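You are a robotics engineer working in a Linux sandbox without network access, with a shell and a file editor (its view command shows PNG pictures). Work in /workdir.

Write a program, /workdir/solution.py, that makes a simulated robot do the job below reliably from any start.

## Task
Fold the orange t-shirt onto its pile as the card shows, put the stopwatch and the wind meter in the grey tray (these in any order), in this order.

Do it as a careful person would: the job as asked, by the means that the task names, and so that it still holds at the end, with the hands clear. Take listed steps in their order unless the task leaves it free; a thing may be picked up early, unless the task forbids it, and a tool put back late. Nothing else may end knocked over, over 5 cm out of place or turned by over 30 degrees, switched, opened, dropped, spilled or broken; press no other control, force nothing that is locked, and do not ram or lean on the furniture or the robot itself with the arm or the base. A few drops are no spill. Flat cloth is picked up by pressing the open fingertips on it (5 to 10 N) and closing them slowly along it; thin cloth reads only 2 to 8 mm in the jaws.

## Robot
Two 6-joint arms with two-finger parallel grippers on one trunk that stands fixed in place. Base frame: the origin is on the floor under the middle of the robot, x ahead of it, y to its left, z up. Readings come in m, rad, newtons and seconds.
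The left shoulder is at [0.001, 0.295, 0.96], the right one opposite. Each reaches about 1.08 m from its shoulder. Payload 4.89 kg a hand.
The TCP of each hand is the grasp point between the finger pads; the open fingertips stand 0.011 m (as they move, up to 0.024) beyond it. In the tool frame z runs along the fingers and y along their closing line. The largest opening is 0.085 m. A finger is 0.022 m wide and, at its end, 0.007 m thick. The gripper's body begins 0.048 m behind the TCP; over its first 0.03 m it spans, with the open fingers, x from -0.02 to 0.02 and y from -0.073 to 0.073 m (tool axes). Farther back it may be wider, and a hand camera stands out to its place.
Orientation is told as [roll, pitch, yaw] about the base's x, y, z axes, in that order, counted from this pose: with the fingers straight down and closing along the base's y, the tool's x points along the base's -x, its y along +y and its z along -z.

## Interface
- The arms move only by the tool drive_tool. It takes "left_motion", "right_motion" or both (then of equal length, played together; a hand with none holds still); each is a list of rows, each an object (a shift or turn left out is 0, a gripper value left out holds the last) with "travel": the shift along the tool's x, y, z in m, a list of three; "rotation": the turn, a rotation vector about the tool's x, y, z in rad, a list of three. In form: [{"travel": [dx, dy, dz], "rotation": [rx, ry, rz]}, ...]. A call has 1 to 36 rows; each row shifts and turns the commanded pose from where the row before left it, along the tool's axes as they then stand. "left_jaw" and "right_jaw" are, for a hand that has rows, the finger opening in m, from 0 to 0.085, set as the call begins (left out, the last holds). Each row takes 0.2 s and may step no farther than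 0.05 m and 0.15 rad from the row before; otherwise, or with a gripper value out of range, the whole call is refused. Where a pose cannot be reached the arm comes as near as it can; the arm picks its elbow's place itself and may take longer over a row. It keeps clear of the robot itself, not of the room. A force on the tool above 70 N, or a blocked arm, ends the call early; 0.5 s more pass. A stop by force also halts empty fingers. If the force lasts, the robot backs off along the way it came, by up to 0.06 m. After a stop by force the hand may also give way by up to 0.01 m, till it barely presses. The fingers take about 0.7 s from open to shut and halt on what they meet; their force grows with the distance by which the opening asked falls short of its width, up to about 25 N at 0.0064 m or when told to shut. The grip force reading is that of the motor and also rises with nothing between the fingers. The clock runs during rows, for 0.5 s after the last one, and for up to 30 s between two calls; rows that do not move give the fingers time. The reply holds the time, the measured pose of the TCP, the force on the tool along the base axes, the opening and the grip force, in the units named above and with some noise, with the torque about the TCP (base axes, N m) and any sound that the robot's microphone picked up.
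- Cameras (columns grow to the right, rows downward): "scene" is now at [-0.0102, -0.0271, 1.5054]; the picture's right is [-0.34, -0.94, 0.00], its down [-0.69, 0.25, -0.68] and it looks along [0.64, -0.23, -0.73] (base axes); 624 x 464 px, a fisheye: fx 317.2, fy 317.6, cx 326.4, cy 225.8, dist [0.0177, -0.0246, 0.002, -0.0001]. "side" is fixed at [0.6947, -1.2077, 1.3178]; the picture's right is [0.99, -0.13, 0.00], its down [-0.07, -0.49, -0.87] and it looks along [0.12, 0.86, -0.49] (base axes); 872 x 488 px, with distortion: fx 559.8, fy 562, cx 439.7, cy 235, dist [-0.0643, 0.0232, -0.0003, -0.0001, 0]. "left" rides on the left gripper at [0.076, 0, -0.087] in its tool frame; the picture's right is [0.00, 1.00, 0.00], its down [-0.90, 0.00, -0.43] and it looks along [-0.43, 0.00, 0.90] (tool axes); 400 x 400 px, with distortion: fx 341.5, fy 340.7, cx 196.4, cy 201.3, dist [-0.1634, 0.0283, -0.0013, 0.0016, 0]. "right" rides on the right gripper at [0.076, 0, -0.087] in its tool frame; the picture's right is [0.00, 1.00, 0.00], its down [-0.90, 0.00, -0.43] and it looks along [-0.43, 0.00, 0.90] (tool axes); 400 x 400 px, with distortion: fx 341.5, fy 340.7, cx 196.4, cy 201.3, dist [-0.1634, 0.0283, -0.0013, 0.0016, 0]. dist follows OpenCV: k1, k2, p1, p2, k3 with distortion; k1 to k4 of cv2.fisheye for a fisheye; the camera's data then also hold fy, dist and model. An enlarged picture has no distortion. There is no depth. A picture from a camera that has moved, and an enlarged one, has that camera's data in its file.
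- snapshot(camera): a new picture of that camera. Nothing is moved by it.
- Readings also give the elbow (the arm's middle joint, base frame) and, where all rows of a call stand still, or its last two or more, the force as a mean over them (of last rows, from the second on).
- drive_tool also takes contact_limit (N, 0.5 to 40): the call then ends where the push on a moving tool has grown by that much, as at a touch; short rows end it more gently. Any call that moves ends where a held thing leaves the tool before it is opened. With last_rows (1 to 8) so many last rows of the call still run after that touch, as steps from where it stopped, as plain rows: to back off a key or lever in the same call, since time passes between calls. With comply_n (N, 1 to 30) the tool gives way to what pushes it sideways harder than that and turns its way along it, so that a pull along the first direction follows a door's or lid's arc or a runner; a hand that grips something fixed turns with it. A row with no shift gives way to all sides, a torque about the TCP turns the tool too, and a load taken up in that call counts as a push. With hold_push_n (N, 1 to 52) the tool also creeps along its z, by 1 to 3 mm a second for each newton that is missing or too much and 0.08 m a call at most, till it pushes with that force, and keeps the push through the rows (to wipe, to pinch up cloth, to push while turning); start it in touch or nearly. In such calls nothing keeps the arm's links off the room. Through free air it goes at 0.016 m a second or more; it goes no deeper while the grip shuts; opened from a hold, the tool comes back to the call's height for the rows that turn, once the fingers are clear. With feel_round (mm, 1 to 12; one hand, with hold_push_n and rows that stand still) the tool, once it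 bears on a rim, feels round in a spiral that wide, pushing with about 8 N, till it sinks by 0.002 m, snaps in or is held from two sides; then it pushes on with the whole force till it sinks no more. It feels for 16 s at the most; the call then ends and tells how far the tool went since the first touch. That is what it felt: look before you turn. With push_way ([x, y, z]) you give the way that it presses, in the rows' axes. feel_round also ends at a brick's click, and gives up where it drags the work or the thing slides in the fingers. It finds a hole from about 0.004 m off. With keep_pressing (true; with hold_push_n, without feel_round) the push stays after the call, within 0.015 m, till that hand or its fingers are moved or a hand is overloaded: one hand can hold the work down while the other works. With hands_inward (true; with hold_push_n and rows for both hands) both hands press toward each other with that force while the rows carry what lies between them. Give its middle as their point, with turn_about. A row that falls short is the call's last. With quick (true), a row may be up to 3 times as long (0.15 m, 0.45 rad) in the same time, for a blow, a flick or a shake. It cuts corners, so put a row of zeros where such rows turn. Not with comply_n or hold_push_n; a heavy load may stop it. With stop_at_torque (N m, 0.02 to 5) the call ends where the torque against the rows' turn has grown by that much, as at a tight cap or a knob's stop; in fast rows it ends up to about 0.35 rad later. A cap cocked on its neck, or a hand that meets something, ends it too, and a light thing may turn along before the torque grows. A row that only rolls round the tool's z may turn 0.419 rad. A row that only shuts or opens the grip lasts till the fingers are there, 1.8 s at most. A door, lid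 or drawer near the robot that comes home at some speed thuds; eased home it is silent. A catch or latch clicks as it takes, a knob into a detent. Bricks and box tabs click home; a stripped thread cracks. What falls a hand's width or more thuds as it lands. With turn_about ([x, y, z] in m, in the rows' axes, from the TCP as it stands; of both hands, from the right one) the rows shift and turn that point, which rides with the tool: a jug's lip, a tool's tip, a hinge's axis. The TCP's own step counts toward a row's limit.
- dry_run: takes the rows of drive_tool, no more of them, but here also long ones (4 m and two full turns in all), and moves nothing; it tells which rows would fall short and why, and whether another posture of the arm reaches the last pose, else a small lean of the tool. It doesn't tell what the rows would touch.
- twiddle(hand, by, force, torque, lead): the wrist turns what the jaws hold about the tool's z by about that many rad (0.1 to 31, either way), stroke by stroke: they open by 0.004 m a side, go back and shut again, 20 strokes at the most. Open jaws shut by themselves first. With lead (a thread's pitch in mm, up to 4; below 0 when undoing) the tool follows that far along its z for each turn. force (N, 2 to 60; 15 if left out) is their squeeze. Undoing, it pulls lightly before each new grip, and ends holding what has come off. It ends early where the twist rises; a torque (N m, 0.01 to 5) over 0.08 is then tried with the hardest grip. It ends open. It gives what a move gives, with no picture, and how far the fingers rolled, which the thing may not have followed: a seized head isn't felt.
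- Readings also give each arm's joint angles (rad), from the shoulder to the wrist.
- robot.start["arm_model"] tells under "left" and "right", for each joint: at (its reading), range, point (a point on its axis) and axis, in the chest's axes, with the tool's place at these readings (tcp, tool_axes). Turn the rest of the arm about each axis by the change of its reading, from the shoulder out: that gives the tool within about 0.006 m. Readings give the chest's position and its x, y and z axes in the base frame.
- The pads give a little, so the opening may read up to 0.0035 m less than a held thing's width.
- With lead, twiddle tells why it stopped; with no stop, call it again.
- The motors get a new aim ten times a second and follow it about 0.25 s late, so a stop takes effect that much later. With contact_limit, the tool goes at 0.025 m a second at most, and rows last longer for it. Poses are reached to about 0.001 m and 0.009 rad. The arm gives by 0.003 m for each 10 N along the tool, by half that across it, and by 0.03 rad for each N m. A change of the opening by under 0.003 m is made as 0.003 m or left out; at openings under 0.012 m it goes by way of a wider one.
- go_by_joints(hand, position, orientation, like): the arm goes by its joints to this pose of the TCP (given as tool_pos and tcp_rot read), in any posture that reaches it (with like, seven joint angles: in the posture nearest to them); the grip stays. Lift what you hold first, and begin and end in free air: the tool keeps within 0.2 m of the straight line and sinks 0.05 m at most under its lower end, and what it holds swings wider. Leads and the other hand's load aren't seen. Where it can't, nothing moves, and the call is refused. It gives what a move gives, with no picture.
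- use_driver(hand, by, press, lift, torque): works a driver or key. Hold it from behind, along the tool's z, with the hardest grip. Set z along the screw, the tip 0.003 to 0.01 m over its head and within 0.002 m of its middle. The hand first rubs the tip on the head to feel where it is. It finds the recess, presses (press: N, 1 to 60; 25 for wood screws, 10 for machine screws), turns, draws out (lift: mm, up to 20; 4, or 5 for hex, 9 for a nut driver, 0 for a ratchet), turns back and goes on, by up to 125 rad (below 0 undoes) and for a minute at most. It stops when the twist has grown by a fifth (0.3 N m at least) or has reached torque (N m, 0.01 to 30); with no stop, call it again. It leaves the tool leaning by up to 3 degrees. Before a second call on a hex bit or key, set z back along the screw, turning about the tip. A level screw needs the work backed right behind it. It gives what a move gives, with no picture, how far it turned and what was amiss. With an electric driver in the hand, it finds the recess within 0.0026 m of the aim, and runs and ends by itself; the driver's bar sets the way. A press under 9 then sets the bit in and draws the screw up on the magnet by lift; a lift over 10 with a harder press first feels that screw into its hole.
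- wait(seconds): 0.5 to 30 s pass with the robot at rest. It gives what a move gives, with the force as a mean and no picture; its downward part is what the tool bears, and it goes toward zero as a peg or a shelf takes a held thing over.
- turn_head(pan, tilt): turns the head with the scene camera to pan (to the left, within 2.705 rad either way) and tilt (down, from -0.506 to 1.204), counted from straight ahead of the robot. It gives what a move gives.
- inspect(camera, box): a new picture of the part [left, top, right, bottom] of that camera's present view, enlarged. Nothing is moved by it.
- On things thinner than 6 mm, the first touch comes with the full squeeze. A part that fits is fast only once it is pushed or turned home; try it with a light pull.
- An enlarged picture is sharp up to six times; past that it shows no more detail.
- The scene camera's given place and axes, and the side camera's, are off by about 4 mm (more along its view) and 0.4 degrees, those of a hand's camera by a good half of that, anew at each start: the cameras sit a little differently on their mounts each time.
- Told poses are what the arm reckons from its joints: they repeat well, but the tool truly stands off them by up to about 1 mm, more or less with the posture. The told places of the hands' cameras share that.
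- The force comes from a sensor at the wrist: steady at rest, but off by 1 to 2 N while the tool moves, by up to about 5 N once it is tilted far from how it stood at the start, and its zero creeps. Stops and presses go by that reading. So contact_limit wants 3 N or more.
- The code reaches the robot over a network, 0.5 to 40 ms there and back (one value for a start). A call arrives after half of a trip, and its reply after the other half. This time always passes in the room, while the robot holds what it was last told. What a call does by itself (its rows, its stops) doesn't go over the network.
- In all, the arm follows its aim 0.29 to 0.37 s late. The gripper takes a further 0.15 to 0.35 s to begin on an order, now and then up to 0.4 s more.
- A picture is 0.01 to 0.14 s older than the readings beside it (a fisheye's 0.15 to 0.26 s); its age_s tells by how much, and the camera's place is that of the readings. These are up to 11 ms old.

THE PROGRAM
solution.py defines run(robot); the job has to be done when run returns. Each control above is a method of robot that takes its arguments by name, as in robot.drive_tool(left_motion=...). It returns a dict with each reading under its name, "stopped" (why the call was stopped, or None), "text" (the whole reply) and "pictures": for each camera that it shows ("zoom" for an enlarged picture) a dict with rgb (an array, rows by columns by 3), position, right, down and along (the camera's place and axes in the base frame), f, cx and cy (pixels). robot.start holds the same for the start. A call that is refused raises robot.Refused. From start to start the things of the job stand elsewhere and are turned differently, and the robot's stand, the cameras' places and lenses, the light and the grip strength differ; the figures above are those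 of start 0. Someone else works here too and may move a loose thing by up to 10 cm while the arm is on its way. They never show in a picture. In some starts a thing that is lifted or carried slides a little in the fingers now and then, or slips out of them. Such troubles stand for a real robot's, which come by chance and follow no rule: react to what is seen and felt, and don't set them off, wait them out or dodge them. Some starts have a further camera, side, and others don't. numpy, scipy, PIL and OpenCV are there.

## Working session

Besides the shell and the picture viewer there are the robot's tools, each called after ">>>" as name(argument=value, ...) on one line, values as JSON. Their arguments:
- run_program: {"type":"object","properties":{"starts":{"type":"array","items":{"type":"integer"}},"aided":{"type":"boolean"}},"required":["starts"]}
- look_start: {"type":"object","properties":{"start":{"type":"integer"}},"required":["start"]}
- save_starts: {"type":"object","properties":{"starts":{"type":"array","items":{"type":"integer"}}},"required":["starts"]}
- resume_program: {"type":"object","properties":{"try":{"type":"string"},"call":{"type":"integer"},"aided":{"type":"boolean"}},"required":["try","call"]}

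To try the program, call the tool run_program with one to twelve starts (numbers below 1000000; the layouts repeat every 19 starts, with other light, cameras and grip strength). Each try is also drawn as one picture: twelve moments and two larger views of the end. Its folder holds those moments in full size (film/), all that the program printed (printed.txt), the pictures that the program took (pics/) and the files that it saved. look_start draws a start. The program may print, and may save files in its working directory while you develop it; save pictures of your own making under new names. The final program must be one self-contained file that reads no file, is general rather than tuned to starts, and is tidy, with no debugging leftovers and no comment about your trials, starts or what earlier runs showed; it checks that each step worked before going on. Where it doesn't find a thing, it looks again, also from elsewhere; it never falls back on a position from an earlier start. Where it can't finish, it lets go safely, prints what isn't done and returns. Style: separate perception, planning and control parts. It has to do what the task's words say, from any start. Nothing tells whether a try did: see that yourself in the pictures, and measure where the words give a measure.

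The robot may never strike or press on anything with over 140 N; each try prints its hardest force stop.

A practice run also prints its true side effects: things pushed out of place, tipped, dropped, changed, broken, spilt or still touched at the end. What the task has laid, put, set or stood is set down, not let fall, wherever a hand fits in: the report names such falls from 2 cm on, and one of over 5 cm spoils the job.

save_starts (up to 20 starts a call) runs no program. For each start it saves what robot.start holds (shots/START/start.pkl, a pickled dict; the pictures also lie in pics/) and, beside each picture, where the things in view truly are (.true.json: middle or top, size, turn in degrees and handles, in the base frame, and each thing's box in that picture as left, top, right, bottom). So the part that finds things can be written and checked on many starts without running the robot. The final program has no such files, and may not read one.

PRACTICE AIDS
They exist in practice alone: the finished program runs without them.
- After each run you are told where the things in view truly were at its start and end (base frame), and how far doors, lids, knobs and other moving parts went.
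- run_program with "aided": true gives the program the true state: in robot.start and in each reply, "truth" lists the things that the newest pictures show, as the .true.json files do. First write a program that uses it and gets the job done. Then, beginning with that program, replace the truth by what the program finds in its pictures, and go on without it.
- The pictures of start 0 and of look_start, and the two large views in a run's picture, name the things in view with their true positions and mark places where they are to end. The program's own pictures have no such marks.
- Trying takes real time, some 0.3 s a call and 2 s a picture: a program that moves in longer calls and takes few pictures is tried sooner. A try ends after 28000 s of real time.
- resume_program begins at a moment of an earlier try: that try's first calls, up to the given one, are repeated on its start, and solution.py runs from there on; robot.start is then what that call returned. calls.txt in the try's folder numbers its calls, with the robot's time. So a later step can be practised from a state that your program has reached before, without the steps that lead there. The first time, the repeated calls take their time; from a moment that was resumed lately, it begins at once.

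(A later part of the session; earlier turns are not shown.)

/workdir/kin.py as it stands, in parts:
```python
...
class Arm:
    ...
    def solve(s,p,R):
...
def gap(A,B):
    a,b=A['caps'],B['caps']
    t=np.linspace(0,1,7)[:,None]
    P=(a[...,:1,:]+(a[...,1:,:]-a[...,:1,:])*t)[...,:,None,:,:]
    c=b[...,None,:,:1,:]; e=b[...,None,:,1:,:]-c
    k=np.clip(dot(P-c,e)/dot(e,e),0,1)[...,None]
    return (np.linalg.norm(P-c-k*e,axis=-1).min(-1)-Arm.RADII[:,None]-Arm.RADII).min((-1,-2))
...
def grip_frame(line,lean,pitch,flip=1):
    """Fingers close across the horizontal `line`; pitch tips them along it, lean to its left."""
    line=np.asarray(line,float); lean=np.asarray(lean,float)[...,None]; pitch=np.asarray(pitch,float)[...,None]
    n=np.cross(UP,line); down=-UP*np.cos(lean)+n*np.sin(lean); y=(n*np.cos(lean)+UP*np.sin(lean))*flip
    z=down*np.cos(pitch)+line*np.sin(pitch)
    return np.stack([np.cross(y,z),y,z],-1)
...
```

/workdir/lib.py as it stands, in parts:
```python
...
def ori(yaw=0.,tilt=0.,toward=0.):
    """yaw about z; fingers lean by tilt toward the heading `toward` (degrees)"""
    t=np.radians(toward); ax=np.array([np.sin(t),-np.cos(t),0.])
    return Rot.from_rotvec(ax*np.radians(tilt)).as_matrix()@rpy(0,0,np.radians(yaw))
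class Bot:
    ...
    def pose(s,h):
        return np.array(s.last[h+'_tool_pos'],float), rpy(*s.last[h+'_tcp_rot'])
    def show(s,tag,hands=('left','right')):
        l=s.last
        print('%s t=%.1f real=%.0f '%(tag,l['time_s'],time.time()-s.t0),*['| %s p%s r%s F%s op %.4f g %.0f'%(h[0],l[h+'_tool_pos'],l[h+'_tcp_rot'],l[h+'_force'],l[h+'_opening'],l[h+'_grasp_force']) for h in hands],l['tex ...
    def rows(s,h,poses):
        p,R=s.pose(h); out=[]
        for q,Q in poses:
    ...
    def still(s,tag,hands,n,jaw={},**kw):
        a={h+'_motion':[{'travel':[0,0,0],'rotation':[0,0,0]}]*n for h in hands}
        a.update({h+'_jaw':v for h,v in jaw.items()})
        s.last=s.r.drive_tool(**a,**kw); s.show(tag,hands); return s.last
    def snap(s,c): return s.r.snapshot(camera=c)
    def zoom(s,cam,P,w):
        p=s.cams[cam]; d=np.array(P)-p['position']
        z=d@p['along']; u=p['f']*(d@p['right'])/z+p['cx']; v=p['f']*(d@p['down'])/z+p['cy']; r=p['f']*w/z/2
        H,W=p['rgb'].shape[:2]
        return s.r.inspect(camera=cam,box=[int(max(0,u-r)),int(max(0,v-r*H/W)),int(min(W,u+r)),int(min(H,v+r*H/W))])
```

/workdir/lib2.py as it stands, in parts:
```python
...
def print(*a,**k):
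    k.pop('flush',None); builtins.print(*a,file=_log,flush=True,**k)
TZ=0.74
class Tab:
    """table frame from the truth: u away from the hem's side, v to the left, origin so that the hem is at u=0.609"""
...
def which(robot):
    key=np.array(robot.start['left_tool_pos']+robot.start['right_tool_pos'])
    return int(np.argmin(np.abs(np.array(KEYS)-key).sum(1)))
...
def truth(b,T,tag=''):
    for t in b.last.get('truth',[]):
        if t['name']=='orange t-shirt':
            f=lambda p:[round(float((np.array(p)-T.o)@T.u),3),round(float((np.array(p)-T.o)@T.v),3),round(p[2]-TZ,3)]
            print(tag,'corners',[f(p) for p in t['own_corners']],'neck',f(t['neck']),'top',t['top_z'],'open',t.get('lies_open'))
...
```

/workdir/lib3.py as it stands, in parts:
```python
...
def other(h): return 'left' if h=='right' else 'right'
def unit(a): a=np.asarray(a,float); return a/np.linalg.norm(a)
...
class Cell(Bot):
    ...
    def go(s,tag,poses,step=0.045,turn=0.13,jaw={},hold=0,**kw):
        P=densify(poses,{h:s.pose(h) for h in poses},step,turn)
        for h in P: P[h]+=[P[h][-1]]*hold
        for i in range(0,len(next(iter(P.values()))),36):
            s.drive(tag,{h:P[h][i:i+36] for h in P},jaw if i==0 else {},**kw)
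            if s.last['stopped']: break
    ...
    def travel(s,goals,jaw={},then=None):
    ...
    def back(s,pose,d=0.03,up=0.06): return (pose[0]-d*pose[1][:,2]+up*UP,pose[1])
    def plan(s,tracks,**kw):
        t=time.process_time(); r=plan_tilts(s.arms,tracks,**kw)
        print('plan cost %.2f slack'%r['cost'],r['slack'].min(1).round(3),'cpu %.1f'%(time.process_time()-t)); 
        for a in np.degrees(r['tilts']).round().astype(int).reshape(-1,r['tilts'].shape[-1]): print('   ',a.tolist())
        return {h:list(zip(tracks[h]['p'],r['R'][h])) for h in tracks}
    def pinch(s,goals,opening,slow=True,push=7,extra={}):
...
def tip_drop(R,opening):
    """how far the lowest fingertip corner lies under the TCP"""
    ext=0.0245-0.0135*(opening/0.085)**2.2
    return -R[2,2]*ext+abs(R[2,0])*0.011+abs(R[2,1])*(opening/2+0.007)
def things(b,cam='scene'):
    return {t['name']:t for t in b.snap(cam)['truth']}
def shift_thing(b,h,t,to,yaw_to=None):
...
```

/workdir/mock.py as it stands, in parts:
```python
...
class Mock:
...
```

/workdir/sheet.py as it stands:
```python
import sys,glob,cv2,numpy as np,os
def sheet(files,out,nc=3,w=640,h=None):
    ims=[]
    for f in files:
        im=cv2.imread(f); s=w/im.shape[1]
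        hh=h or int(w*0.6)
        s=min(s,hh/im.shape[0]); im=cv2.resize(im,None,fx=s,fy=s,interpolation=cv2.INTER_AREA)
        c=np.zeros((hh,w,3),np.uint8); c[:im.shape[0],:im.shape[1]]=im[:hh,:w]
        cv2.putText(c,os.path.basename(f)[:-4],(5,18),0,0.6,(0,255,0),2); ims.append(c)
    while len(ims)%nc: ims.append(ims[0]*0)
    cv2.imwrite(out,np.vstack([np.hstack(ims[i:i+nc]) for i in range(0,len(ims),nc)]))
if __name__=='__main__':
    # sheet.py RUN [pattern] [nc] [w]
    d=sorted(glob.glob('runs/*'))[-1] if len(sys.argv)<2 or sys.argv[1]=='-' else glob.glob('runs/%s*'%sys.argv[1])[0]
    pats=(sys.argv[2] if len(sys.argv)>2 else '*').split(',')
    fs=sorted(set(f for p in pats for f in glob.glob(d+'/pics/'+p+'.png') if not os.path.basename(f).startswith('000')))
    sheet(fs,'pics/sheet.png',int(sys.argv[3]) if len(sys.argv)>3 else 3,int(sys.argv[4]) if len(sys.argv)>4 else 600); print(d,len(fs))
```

```bash
cd /workdir; python3 - <<'EOF'
from sheet import sheet
import glob
z=lambda s,idx:[sorted(glob.glob(f'runs/006_start{s}/pics/*zoom.png'))[i] for i in idx]
sheet(z(6,[0,1,3,4,7,8])+z(13,[3,4,5,6,7,8]),'pics/sheet.png',3,560)
EOF
```

```text
(no output)
```

View /workdir/pics/sheet.png

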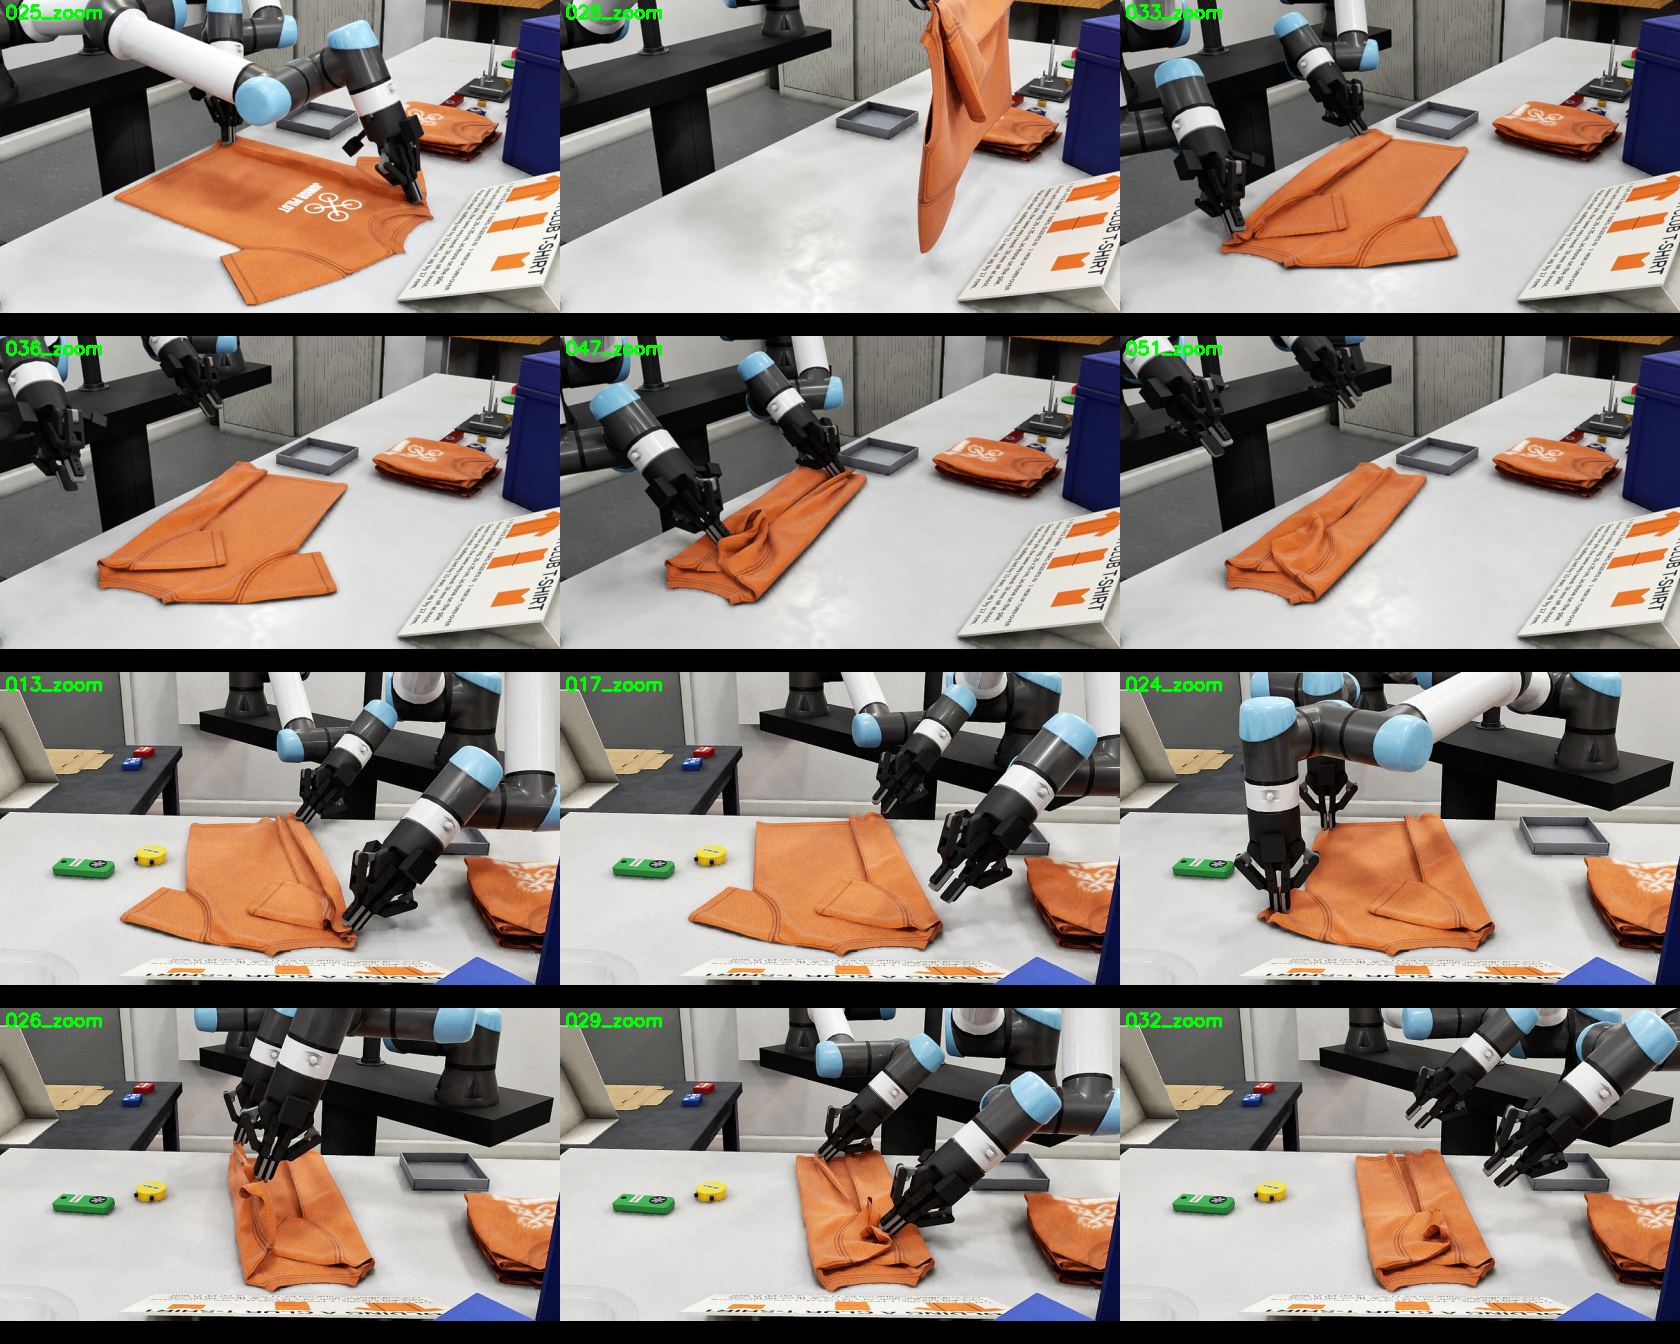

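```bash
cd /workdir; python3 - <<'EOF'
import glob,cv2,numpy as np
z=lambda s,i:cv2.imread(sorted(glob.glob(f'runs/006_start{s}/pics/*zoom.png'))[i])
c=lambda im,x,y:cv2.resize(im[y:y+250,x:x+400],None,fx=1.5,fy=1.5,interpolation=cv2.INTER_CUBIC)
cv2.imwrite('pics/sheet.png',np.vstack([np.hstack([c(z(2,0),250,150),c(z(6,4),140,180),c(z(6,8),110,180)]),np.hstack([c(z(8,3),200,180),c(z(8,4),200,180),c(z(8,8),200,180)])]))
EOF
```

```text
(no output)
```

View /workdir/pics/sheet.png

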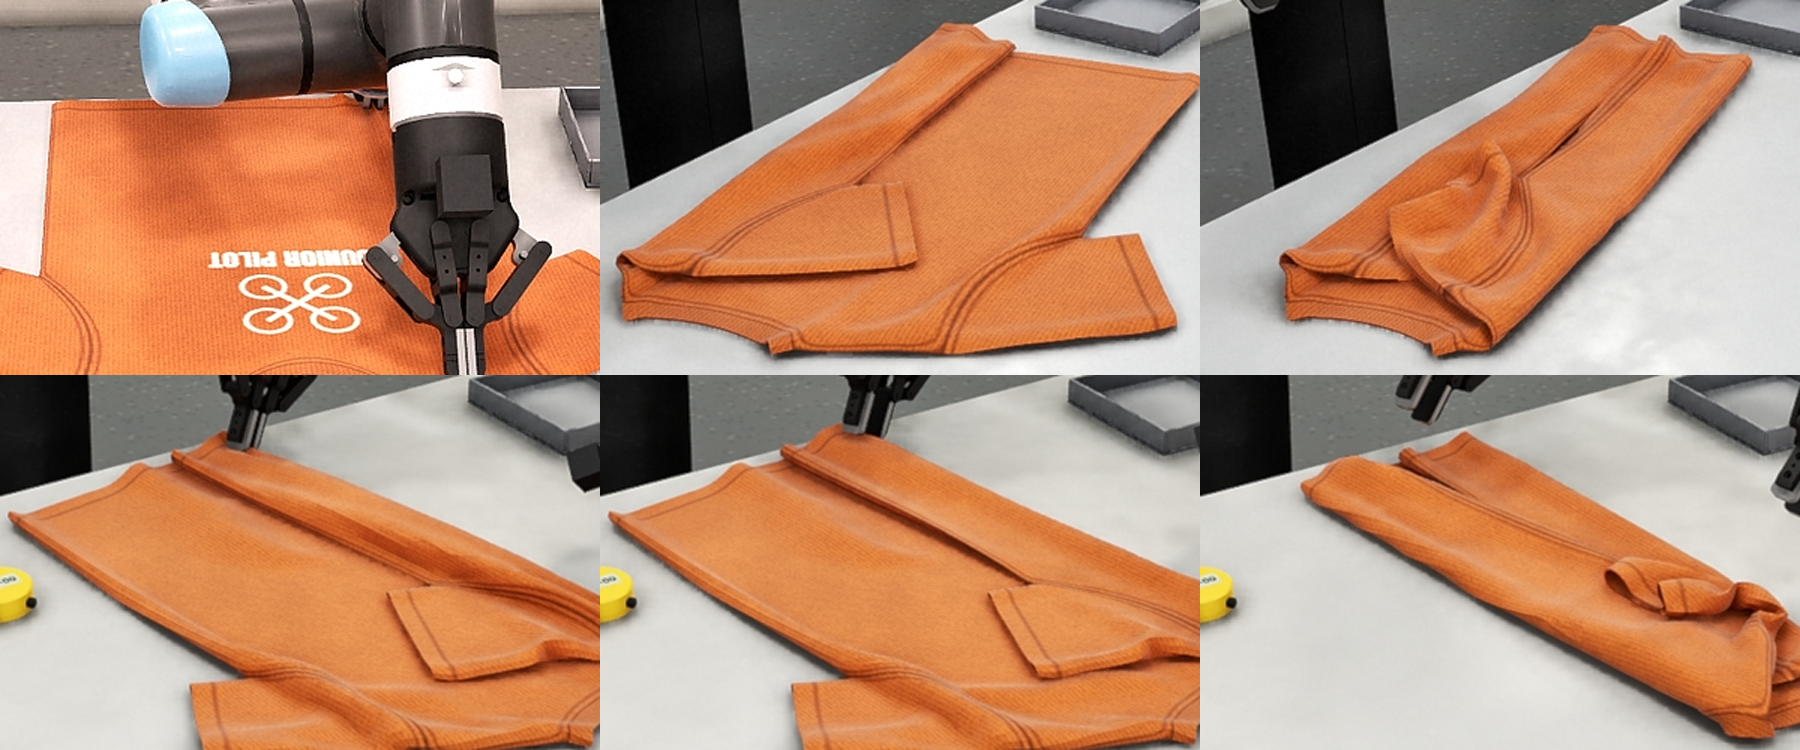

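```bash
cd /workdir; python3 - <<'EOF'
s=open('lib.py').read()
s=s.replace("l['text'].split('head pan, tilt')[1].partition('\\n')[2][:300].replace('\\n',' ')","[(k,str(v)[:160]) for k,v in l.items() if 'short' in k or 'sound' in k or (k=='stopped' and v)] or ''")
open('lib.py','w').write(s)
EOF
cat > per.py <<'EOF'
import cv2
def project(p,P):
    d=P-np.asarray(p['position'])
    x=d@np.asarray(p['right']);y=d@np.asarray(p['down']);z=d@np.asarray(p['along'])
    z=np.maximum(z,1e-3);a=x/z;b=y/z
    k=p.get('dist')
    if k is not None:
        if p.get('model')=='fisheye':
            r=np.hypot(a,b)+1e-9;t=np.arctan(r);s=t*(1+k[0]*t**2+k[1]*t**4+k[2]*t**6+k[3]*t**8)/r;a=a*s;b=b*s
        else:
            r2=np.minimum(a*a+b*b,1.5);s=1+k[0]*r2+k[1]*r2**2+k[4]*r2**3
            a,b=a*s+2*k[2]*a*b+k[3]*(r2+2*a*a),b*s+k[2]*(r2+2*b*b)+2*k[3]*a*b
    return p['f']*a+p['cx'],p.get('fy',p['f'])*b+p['cy']
def cloth_points(pic,c,half,z,res=0.0015,name=None):
    g=np.arange(-half,half,res); X,Y=np.meshgrid(c[0]-g,c[1]-g,indexing='ij'); P=np.stack([X,Y,0*X+z],-1)
    u,v=project(pic,P); im=cv2.remap(pic['rgb'],u.astype('f4'),v.astype('f4'),cv2.INTER_LINEAR)
    f=im.astype(float); r,g_,b=f[...,0],f[...,1],f[...,2]
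    m=((r-b)>0.22*(r+g_+b))&(r>60)&(g_<0.75*r)
    m=cv2.morphologyEx(m.astype('u1'),cv2.MORPH_OPEN,np.ones((3,3)))
    n,lab,st,ce=cv2.connectedComponentsWithStats(m)
    k=max(range(1,n),key=lambda i:st[i,4]*np.exp(-np.linalg.norm(ce[i]-len(g)/2)*res/0.1))
    cs=max(cv2.findContours((lab==k).astype('u1'),cv2.RETR_EXTERNAL,cv2.CHAIN_APPROX_NONE)[0],key=len)[:,0]
    if name: cv2.imwrite(name,cv2.polylines(im[...,::-1].copy(),[cs],True,(255,0,0),1))
    return P[cs[:,1],cs[:,0]]
def box_fit(pts,e0,span=25):
    best=None
    for a in np.radians(np.arange(-span,span,0.25)):
        e=Rot.from_rotvec(a*UP).apply(e0); n=np.cross(UP,e); x,y=pts@e,pts@n
        lo=np.percentile([x,y],4,axis=1); hi=np.percentile([x,y],96,axis=1)
        d=np.min([abs(x-lo[0]),abs(x-hi[0]),abs(y-lo[1]),abs(y-hi[1])],0); s=np.minimum(d,0.012).mean()
        if best is None or s<best[0]: best=(s,e,n,lo,hi)
    s,e,n,lo,hi=best; x,y=pts@e,pts@n; mid=(lo+hi)/2; sz=hi-lo
    sx=abs(x-mid[0])<0.4*sz[0]; sy=abs(y-mid[1])<0.35*sz[1]
    y0,y1=np.median(y[sx&(y<mid[1])]),np.median(y[sx&(y>mid[1])]); x0,x1=np.median(x[sy&(x<mid[0])]),np.percentile(x[sy&(x>mid[0])],95)
    return e*x0+n*(y0+y1)/2+TZ*UP,e,x1-x0,y1-y0
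def survey(b,h,c,H,yaw=None):
    """put hand h's camera at height H with its clear view centred on c"""
    arm=b.arms[h]; best=None; q0=arm.solve(*b.pose(h))['q']; d=c-arm.base; head=np.degrees(np.arctan2(d[1],d[0]))
    O=b.arms[other(h)].solve(*b.pose(other(h)))
    for y in ([head+a for a in range(-60,61,15)] if yaw is None else [yaw,yaw+180]):
        for t in range(-20,41,5):
            R=ori(y,t,y); view=R@unit([-0.62,0,0.9]) if False else R@unit([-0.28,0,0.96])
            cam=c+view*H/view[2]; p=cam-R@[0.076,0,-0.087]; S=arm.solve(p,R)
            cost=np.arccos(-view[2])+0.05*np.abs(S['q']-q0).max()+50*max(0,0.02-S['margin'])+50*max(0,0.04-gap(S,O))+10*max(0,abs(S['q'][6])-2.9)
            if best is None or cost<best[0]: best=(cost,p,R)
    b.travel({h:best[1:]},jaw={h:0.085}); b.last=r=b.snap(h); return r['pictures'][h]
EOF
cat > exp/e5.py <<'EOF'
V={ # start: sleeve variant, packet grip variant
 0:('mid','top'),1:('mid','scoop'),2:('tip','scoop'),4:('tip','top'),6:('mid2','scoop'),17:('mid2','top'),9:('along','scoop2'),10:('mid','scoop2'),
 8:('mid','scoop'),11:('tip','top'),13:('mid2','scoop2'),3:('along','top')}
def low(p,R,op,z=0.003): q=p.copy(); q[2]=TZ+z+tip_drop(R,op); return q,R
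def turnz(a,v): return Rot.from_rotvec(a*UP).apply(v)
def op1(b,T,c,e,side,hem,look,op=0.036,ex=1.5):
    m=side*np.cross(UP,e); col=other(hem); A={hem:0.022,col:0.445}
    d=T.P(0,side*0.098,0)-b.arms[col].base; A[col]=min(0.445,np.sqrt(1.003**2-(d@T.v)**2)-d@T.u-0.609)
    g={h:T.P(0.609+A[h],side*0.098,0.026) for h in A}; span=A[col]-A[hem]; far=0.295 if side==1 else 0.31
    mid0=(g[hem]+g[col])/2; mid1=c+e*(A[hem]+A[col])/2+far*m+0.40*UP
    ang=np.arctan2(np.cross(T.u,e)[2],T.u@e)
    keys=[(mid0,0,0,20)]
    for f,hh in((0,0.08),(0.03,0.17),(0.2,0.27),(0.45,0.36),(0.7,0.40),(1,0.40)):
        p=mid0+(mid1-mid0)*f; p[2]=TZ+hh; keys.append((p,ang*f,0,0.2))
    for a in np.linspace(0,np.pi/2,9)[1:]:
        s_,c_=np.sin(a)**(2/ex),max(np.cos(a),0)**(2/ex)
        keys.append((c+e*(A[hem]+A[col])/2+(far-(far+0.1)*s_)*m+(0.03+0.37*c_)*UP,ang,0.8*s_,0.3+s_))
    keys+=[(keys[-1][0]-0.03*m+0.01*UP,ang,0.8,1),(keys[-1][0]-0.03*m+0.12*UP,ang,0.6,0.2)]
    lines=np.array([turnz(k[1],T.u) for k in keys]); mids=np.array([k[0] for k in keys])
    tr={h:dict(p=mids+lines*(span/2-0.001)*(1 if h==col else -1),line=lines,lean=side*np.array([k[2] for k in keys]),stiff=np.array([k[3] for k in keys]),flip=1) for h in A}
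    seq=side==1
    if seq: tr[hem]['stiff'][0]=0.5
    P=b.plan(tr)
    if seq:
        R=grip_frame(T.u,0,np.arcsin(P[hem][0][1][:,2]@T.u))
        b.pinch({hem:low(P[hem][0][0],R,op)},op,False)
        p0=b.pose(hem)[0]; R1=P[hem][0][1]; tip=p0+0.024*R[:,2]
        b.go('lean',{hem:[(tip-0.024*R1[:,2]+0.006*UP,R1)]})
        b.pinch({col:low(*P[col][0],op)},op,False)
    else: b.pinch({h:low(*P[h][0],op) for h in A},op,False)
    b.go('lift',{h:P[h][1:7] for h in A},step=0.04)
    b.go('lay',{h:P[h][7:15] for h in A},step=0.035)
    b.still('open',list(A),1,jaw={h:0.016 for h in A})
    b.go('off',{h:P[h][15:] for h in A}); look()
def op2(b,T,e0,side,hem,look,var,fold=0.1):
    t=things(b)['orange t-shirt']; C=np.array(t['own_corners']); C[:,2]=TZ
    hc,tip=(C[1],C[2]) if side==1 else (C[0],C[3])
    e=unit(turnz(np.arctan2(0.092,0.387)*-side,tip-hc)); m=side*np.cross(UP,e); c=hc-0.1825*m
    col=other(hem); tr={}; ts=np.linspace(0,1,8); cuff=np.arctan2(0.058,0.104)
    along=np.array([np.cos(cuff),np.sin(cuff)]); out=np.array([-np.sin(cuff),np.cos(cuff)]); tp=np.array([0.387,0.2745])
    sl,op,yaw={'mid':(tp-0.05*along-0.016*out,0.026,cuff),'mid2':(tp-0.05*along-0.011*out,0.03,cuff),'tip':(tp-0.022*along-0.014*out,0.026,cuff*0.5),'along':(tp-0.05*along-0.01*out,0.026,cuff)}[var]
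    if var=='along': sl,op,yaw=tp-0.05*along-0.02*out,0.022,cuff
    for h,(a_,b_),hend,yw in((hem,(0.025,0.166),0.012,0),(col,sl,0.018,yaw)):
        r=b_-0.012-fold; lean=np.r_[0.9*ts**1.3,0.9,0.7]
        tipm=fold+r*np.cos(np.pi*ts)+0.012*(1-ts)+0.004*ts; tiph=0.003+0.85*r*np.sin(np.pi*ts)+hend*ts
        tipm=np.r_[tipm,tipm[-1]-0.04,tipm[-1]-0.05]; tiph=np.r_[tiph,tiph[-1]+0.002,0.12]
        p=np.array([c+a_*e+(x-0.024*np.sin(l))*m+(z+0.024*np.cos(l))*UP for x,z,l in zip(tipm,tiph,lean)])
        tr[h]=dict(p=p,line=np.array([turnz(side*yw*np.cos(np.pi*t_),e) for t_ in np.r_[ts,1,1]]),lean=side*lean,stiff=np.array([20]+[1]*8+[0.2]),flip=1)
    P=b.plan(tr)
    b.pinch({h:low(*P[h][0],op) for h in P},op,False)
    b.go('fold',{h:P[h][1:8] for h in P},step=0.03); look()
    b.still('open',list(P),1,jaw={h:0.013 for h in P})
    b.go('off',{h:P[h][8:] for h in P},step=0.03); look()
    return c,e
def park(b,T,h):
    a=b.arms[h]; p=a.base+np.array([0.42,0.02*a.side,0.1]); return {h:(p,ori(0))}
def op3(b,T,c,e,h,look,drag,op=0.036):
    b.travel(park(b,T,other(h)))
    pic=survey(b,h,c+0.25*e,0.52,np.degrees(np.arctan2(e[1],e[0]))+90*(1 if abs(T.a)<20 else -1))
    c,e,L,W=box_fit(cloth_points(pic,c+0.25*e,0.33,TZ+0.006,name='m_strip.png'),e); print('strip L %.3f W %.3f'%(L,W))
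    n=np.cross(UP,e); r=L/2-0.03; s0=0.014
    keys=[(s0,0.005,0,20),(s0-0.3*drag,0.05,-0.2,0.5),(s0-0.03-drag,0.10,-0.3,0.5)]
    for a in np.radians([45,65,90,110,130,150,165,180]):
        keys.append((L/2-drag-r*np.cos(a),0.022+0.88*r*np.sin(a),1.0*max(0,np.degrees(a)-60)/120,1))
    keys+=[(keys[-1][0]+0.045,0.024,1.0,1),(keys[-1][0]+0.05,0.12,0.7,0.2)]
    K=np.array(keys); lean=K[:,2]
    p=np.array([c+(x+0.024*np.sin(l))*e+(z+0.024*np.cos(l))*UP for x,z,l,_ in K])
    fl=min((1,-1),key=lambda f:abs(b.arms[h].solve(p[5],grip_frame(n,0.3,0,f))['q'][6]))
    P=b.plan({h:dict(p=p,line=np.tile(n,(len(K),1)),lean=lean,stiff=K[:,3],flip=fl)})[h]
    b.pinch({h:low(*P[0],op,0.0045)},op,False)
    b.go('hem',{h:P[1:6]},step=0.03); look()
    b.go('hem',{h:P[6:11]},step=0.03); look()
    b.still('open',[h],1,jaw={h:0.018}); b.go('off',{h:P[11:]},step=0.03); look()
    return c+(L/2-drag)*e,e
def op4(b,T,c,e,look,var,zoomp):
    h='left'
    if b.pose('right')[0]@T.v>b.arms['right'].base@T.v-1: b.travel(park(b,T,'right'))
    pic=survey(b,h,c+0.125*e,0.36)
    c,e,L,W=box_fit(cloth_points(pic,c+0.125*e,0.22,TZ+0.012,name='m_packet.png'),e); print('packet L %.3f W %.3f'%(L,W))
    n=np.cross(UP,e); u=T.u; near=T.P(0.974-0.124,0.41,0.042)
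    # lean: + tips the fingers toward -e at the pick; at the pile they tip toward +u
    l0,op={'top':(0,0.055),'scoop':(-0.8,0.05),'scoop2':(-0.5,0.06)}[var]
    ang=np.arctan2(np.cross(e,u)[2],e@u); ang=ang+np.pi if ang<0 or True else ang
    ang=(ang+np.pi)%(2*np.pi)-np.pi
    if abs(T.a)>20 and ang>0: ang-=2*np.pi
    keys=[(c+0.02*e+0.026*UP,0,l0,20),(c+0.03*e+0.1*UP,0,l0*0.8,0.5),(c+0.09*e+0.2*UP,0,l0*0.4,0.3),(c+0.17*e+0.29*UP,0,0,0.3)]
    top=near+0.235*u+0.275*UP; s=keys[-1][0]; via=T.P(0.85,0.3,0.32)
    for f in(0.2,0.4,0.6,0.8): keys.append(((1-f)**2*s+2*f*(1-f)*via+f*f*top+0.02*UP,ang*min(1,f/0.75),f*0.9,0.3))
    for a in np.radians([0,15,30,45,60,75,90]):
        s_,c_=np.sin(a)**(2/1.6),max(np.cos(a),0)**(2/1.6)
        keys.append((near+(0.235*(1-s_)+0.0)*u+(0.022+0.253*c_)*UP,ang,1.0,1))
    keys+=[(keys[-1][0]-0.05*u+0.005*UP,ang,1.0,1),(keys[-1][0]-0.07*u+0.1*UP,ang,0.8,0.2)]
    p=np.array([k[0] for k in keys]); lines=np.array([turnz(k[1],n) for k in keys]); lean=np.array([k[2] for k in keys])
    fl=min((1,-1),key=lambda f:abs(np.unwrap(b.arms[h].solve(p,grip_frame(lines,lean,0*lean,f))['q'][:,6])).max())
    P=b.plan({h:dict(p=p,line=lines,lean=lean,stiff=np.array([k[3] for k in keys]),flip=fl)})[h]
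    R=P[0][1]
    if var=='top':
        b.pinch({h:low(c+0.02*e,R,op,0.007)},op,False)
    else:
        y=R[:,1]*np.sign(R[2,1]); at=lambda o,x:(c+x*e+0.0015*UP-0.0235*R[:,2]+(o/2+0.007)*y+abs(R[2,0])*0.011*UP,R)
        b.travel({h:b.back(at(op,-0.03))},jaw={h:op},then={h:[at(op,-0.03)]})
        b.go('in',{h:[at(op,0.012)]},step=0.015); zoomp(c)
        for o in(op*0.66,op*0.4): b.go('close',{h:[at(o,0.012)]},jaw={h:o},hold=1)
        b.go('close',{h:[at(0.012,0.012)]},jaw={h:0.0},hold=1)
    zoomp(c)
    b.go('lift',{h:P[1:4]},step=0.03); look()
    b.go('carry',{h:P[4:9]},step=0.03,turn=0.1,hold=3); zoomp(near+0.15*u+0.1*UP,0.8)
    b.go('lay',{h:P[9:12]},step=0.025); zoomp(near+0.15*u+0.1*UP,0.7)
    b.go('lay',{h:P[12:15]},step=0.025); zoomp(near+0.1*u)
    b.still('open',[h],1,jaw={h:0.025}); b.go('off',{h:P[15:]},step=0.03); zoomp(near+0.1*u)
    pic=survey(b,h,near+0.12*u,0.33); cloth_points(pic,near+0.12*u,0.2,TZ+0.05,0.001,name='m_end.png')
def run(robot):
    b=Cell(robot); T=Tab(robot); k=which(robot); diag=abs(T.a)>20; sv,gv=V[k]; print(k,sv,gv)
    phi,cu,cv,side,hem=(12,0.63,-0.075,-1,'right') if diag else ((-84,0.708,0.2,1,'left') if T.o[1]>-0.25 else (-78,0.702,0.2,1,'left'))
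    e=turnz(np.radians(phi),T.u); c=T.P(cu,cv,0); th={t['name']:t for t in robot.start['truth']}
    look=lambda:b.zoom('side',T.P(0.82,0,0.06),0.75)
    zoomp=lambda p,w=0.45:b.zoom('side',p,w)
    ns=sorted(('stopwatch','wind meter'),key=lambda n:np.array(th[n]['centre'])@T.u)
    for n,u in zip(ns,(0.68,0.86)):
        v=(np.array(th[n]['centre'])-T.o)@T.v
        if not diag and v>-0.345: shift_thing(b,'right',th[n],T.P(u,-0.47,0),0)
        if diag and v>-0.3: shift_thing(b,'left',th[n],T.P(0.68,-0.36 if k==13 else -0.47,0) if k==13 else T.P(0.66,-0.27,0),45)
    op1(b,T,c,e,side,hem,look)
    b.last=dict(b.last,truth=b.snap('scene')['truth']); truth(b,T)
    c,e=op2(b,T,e,side,hem,look,sv)
    c,e=op3(b,T,c,e,'left' if diag else 'right',look,0.1 if diag else 0.17)
    truth(b,T)
    op4(b,T,c,e,look,gv,zoomp); truth(b,T)
EOF
cat lib.py kin.py lib2.py lib3.py per.py exp/e5.py > solution.py
cat > mock2.py <<'EOF'
"""plan check with ideal cloth"""
import sys,os; sys.path.insert(0,'/workdir'); from mock import *
os.makedirs('/tmp/m',exist_ok=True); os.chdir('/tmp/m')
g={}; exec(compile(open('/workdir/solution.py').read(),'solution.py','exec'),g)
UP=g['UP']; S={}
o1=g['op1']
def op1(b,T,c,e,side,*a,**k):
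    o1(b,T,c,e,side,*a,**k); m=side*np.cross(UP,e); hc=c+.1825*m; tip=c+.387*e+.2745*m; S.update(c=c,e=e,n=0,diag=abs(T.a)>20)
    g['things']=lambda b:{'orange t-shirt':{'own_corners':[hc,hc,tip,tip]}}
g['op1']=op1
g['cloth_points']=lambda *a,**k:None
def box_fit(p,e):
    S['n']+=1
    return (S['c'],e,0.5,0.2) if S['n']==1 else (S['c']+(0.25-(0.1 if S['diag'] else 0.17))*e,e,0.25,0.2)
g['box_fit']=box_fit
for k in sys.argv[1:]: g['run'](Mock(int(k)))
EOF
python3 mock2.py 1 17 13; grep -E "^plan|^[0-9]" /tmp/m/log.txt | cut -c1-120; grep "^travel \[" /tmp/m/log.txt | cut -c7- | tr -d '\n'
```

```text
1 mid scoop
plan cost 0.72 slack [-0.     0.019  0.159  0.081 -0.     0.015  0.15   0.092 -0.   ] cpu 1.5
plan cost 0.01 slack [-0.     0.011  0.179  0.086 -0.     0.017  0.111  0.089  0.13 ] cpu 0.3
plan cost 0.00 slack [-0.     0.008  0.212  0.04 ] cpu 0.0
plan cost 0.08 slack [-0.     0.014  0.142  0.072] cpu 0.0
17 mid2 top
plan cost 2.17 slack [-0.004  0.017  0.154  0.077 -0.     0.015  0.163  0.075 -0.   ] cpu 3.7
plan cost 0.06 slack [-0.     0.008  0.189  0.089 -0.     0.016  0.129  0.092  0.133] cpu 0.3
plan cost 0.00 slack [0.08  0.008 0.194 0.053] cpu 0.0
plan cost 2.98 slack [-0.007  0.027  0.143  0.093] cpu 0.0
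13 mid2 scoop2
plan cost 2.74 slack [-0.     0.018  0.219  0.046 -0.006  0.018  0.158  0.064  0.001] cpu 5.5
plan cost 0.02 slack [-0.     0.011  0.251  0.037 -0.     0.016  0.172  0.096  0.061] cpu 0.3
plan cost 0.10 slack [0.    0.011 0.169 0.054] cpu 0.1
plan cost 0.00 slack [0.096 0.037 0.049 0.085] cpu 0.0
 [0.035 0.033 0.031] [0.844] [0.035 0.033 0.031] [0.857] [0.035 0.033 0.031] [0.855] [0.035 0.033 0.031] [0.858, 0.857] [0.035 0.033 0.031] [0.905] [0.035 0.033 0.031] [0.885] [0.035 0.033 0.031] [0.857] [0.035 0.033 0.031] [0.905] [0.035 0.033 0.031] [1.028] [0.035 0.033 0.031] [0.862] [0.035 0.033 0.031] [0.907] [0.035 0.033 0.031] [0.844] [0.035 0.033 0.031] [0.856] [0.035 0.033 0.031] [0.855] [0.035 0.033 0.031] [0.855, 0.857] [0.035 0.033 0.031] [0.909] [0.035 0.033 0.031] [0.894] [0.035 0.033 0.031] [0.857] [0.035 0.033 0.031] [0.91] [0.035 0.033 0.031] [1.036] [0.035 0.033 0.031] [0.857] [0.035 0.033 0.031] [0.91] [0.035 0.033 0.031] [0.844] [0.035 0.033 0.022] [0.856, 0.855] [ 0.035 -0.1    0.031] [0.856, 0.857] [0.035 0.033 0.031] [0.919] [0.035 0.033 0.031] [0.896] [0.035 0.033 0.031] [0.857] [0.035 0.033 0.031] [1.06] [0.035 0.033 0.031] [0.885] [0.035 0.033 0.031] [0.866] [0.035 0.033 0.031] [0.886]
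```

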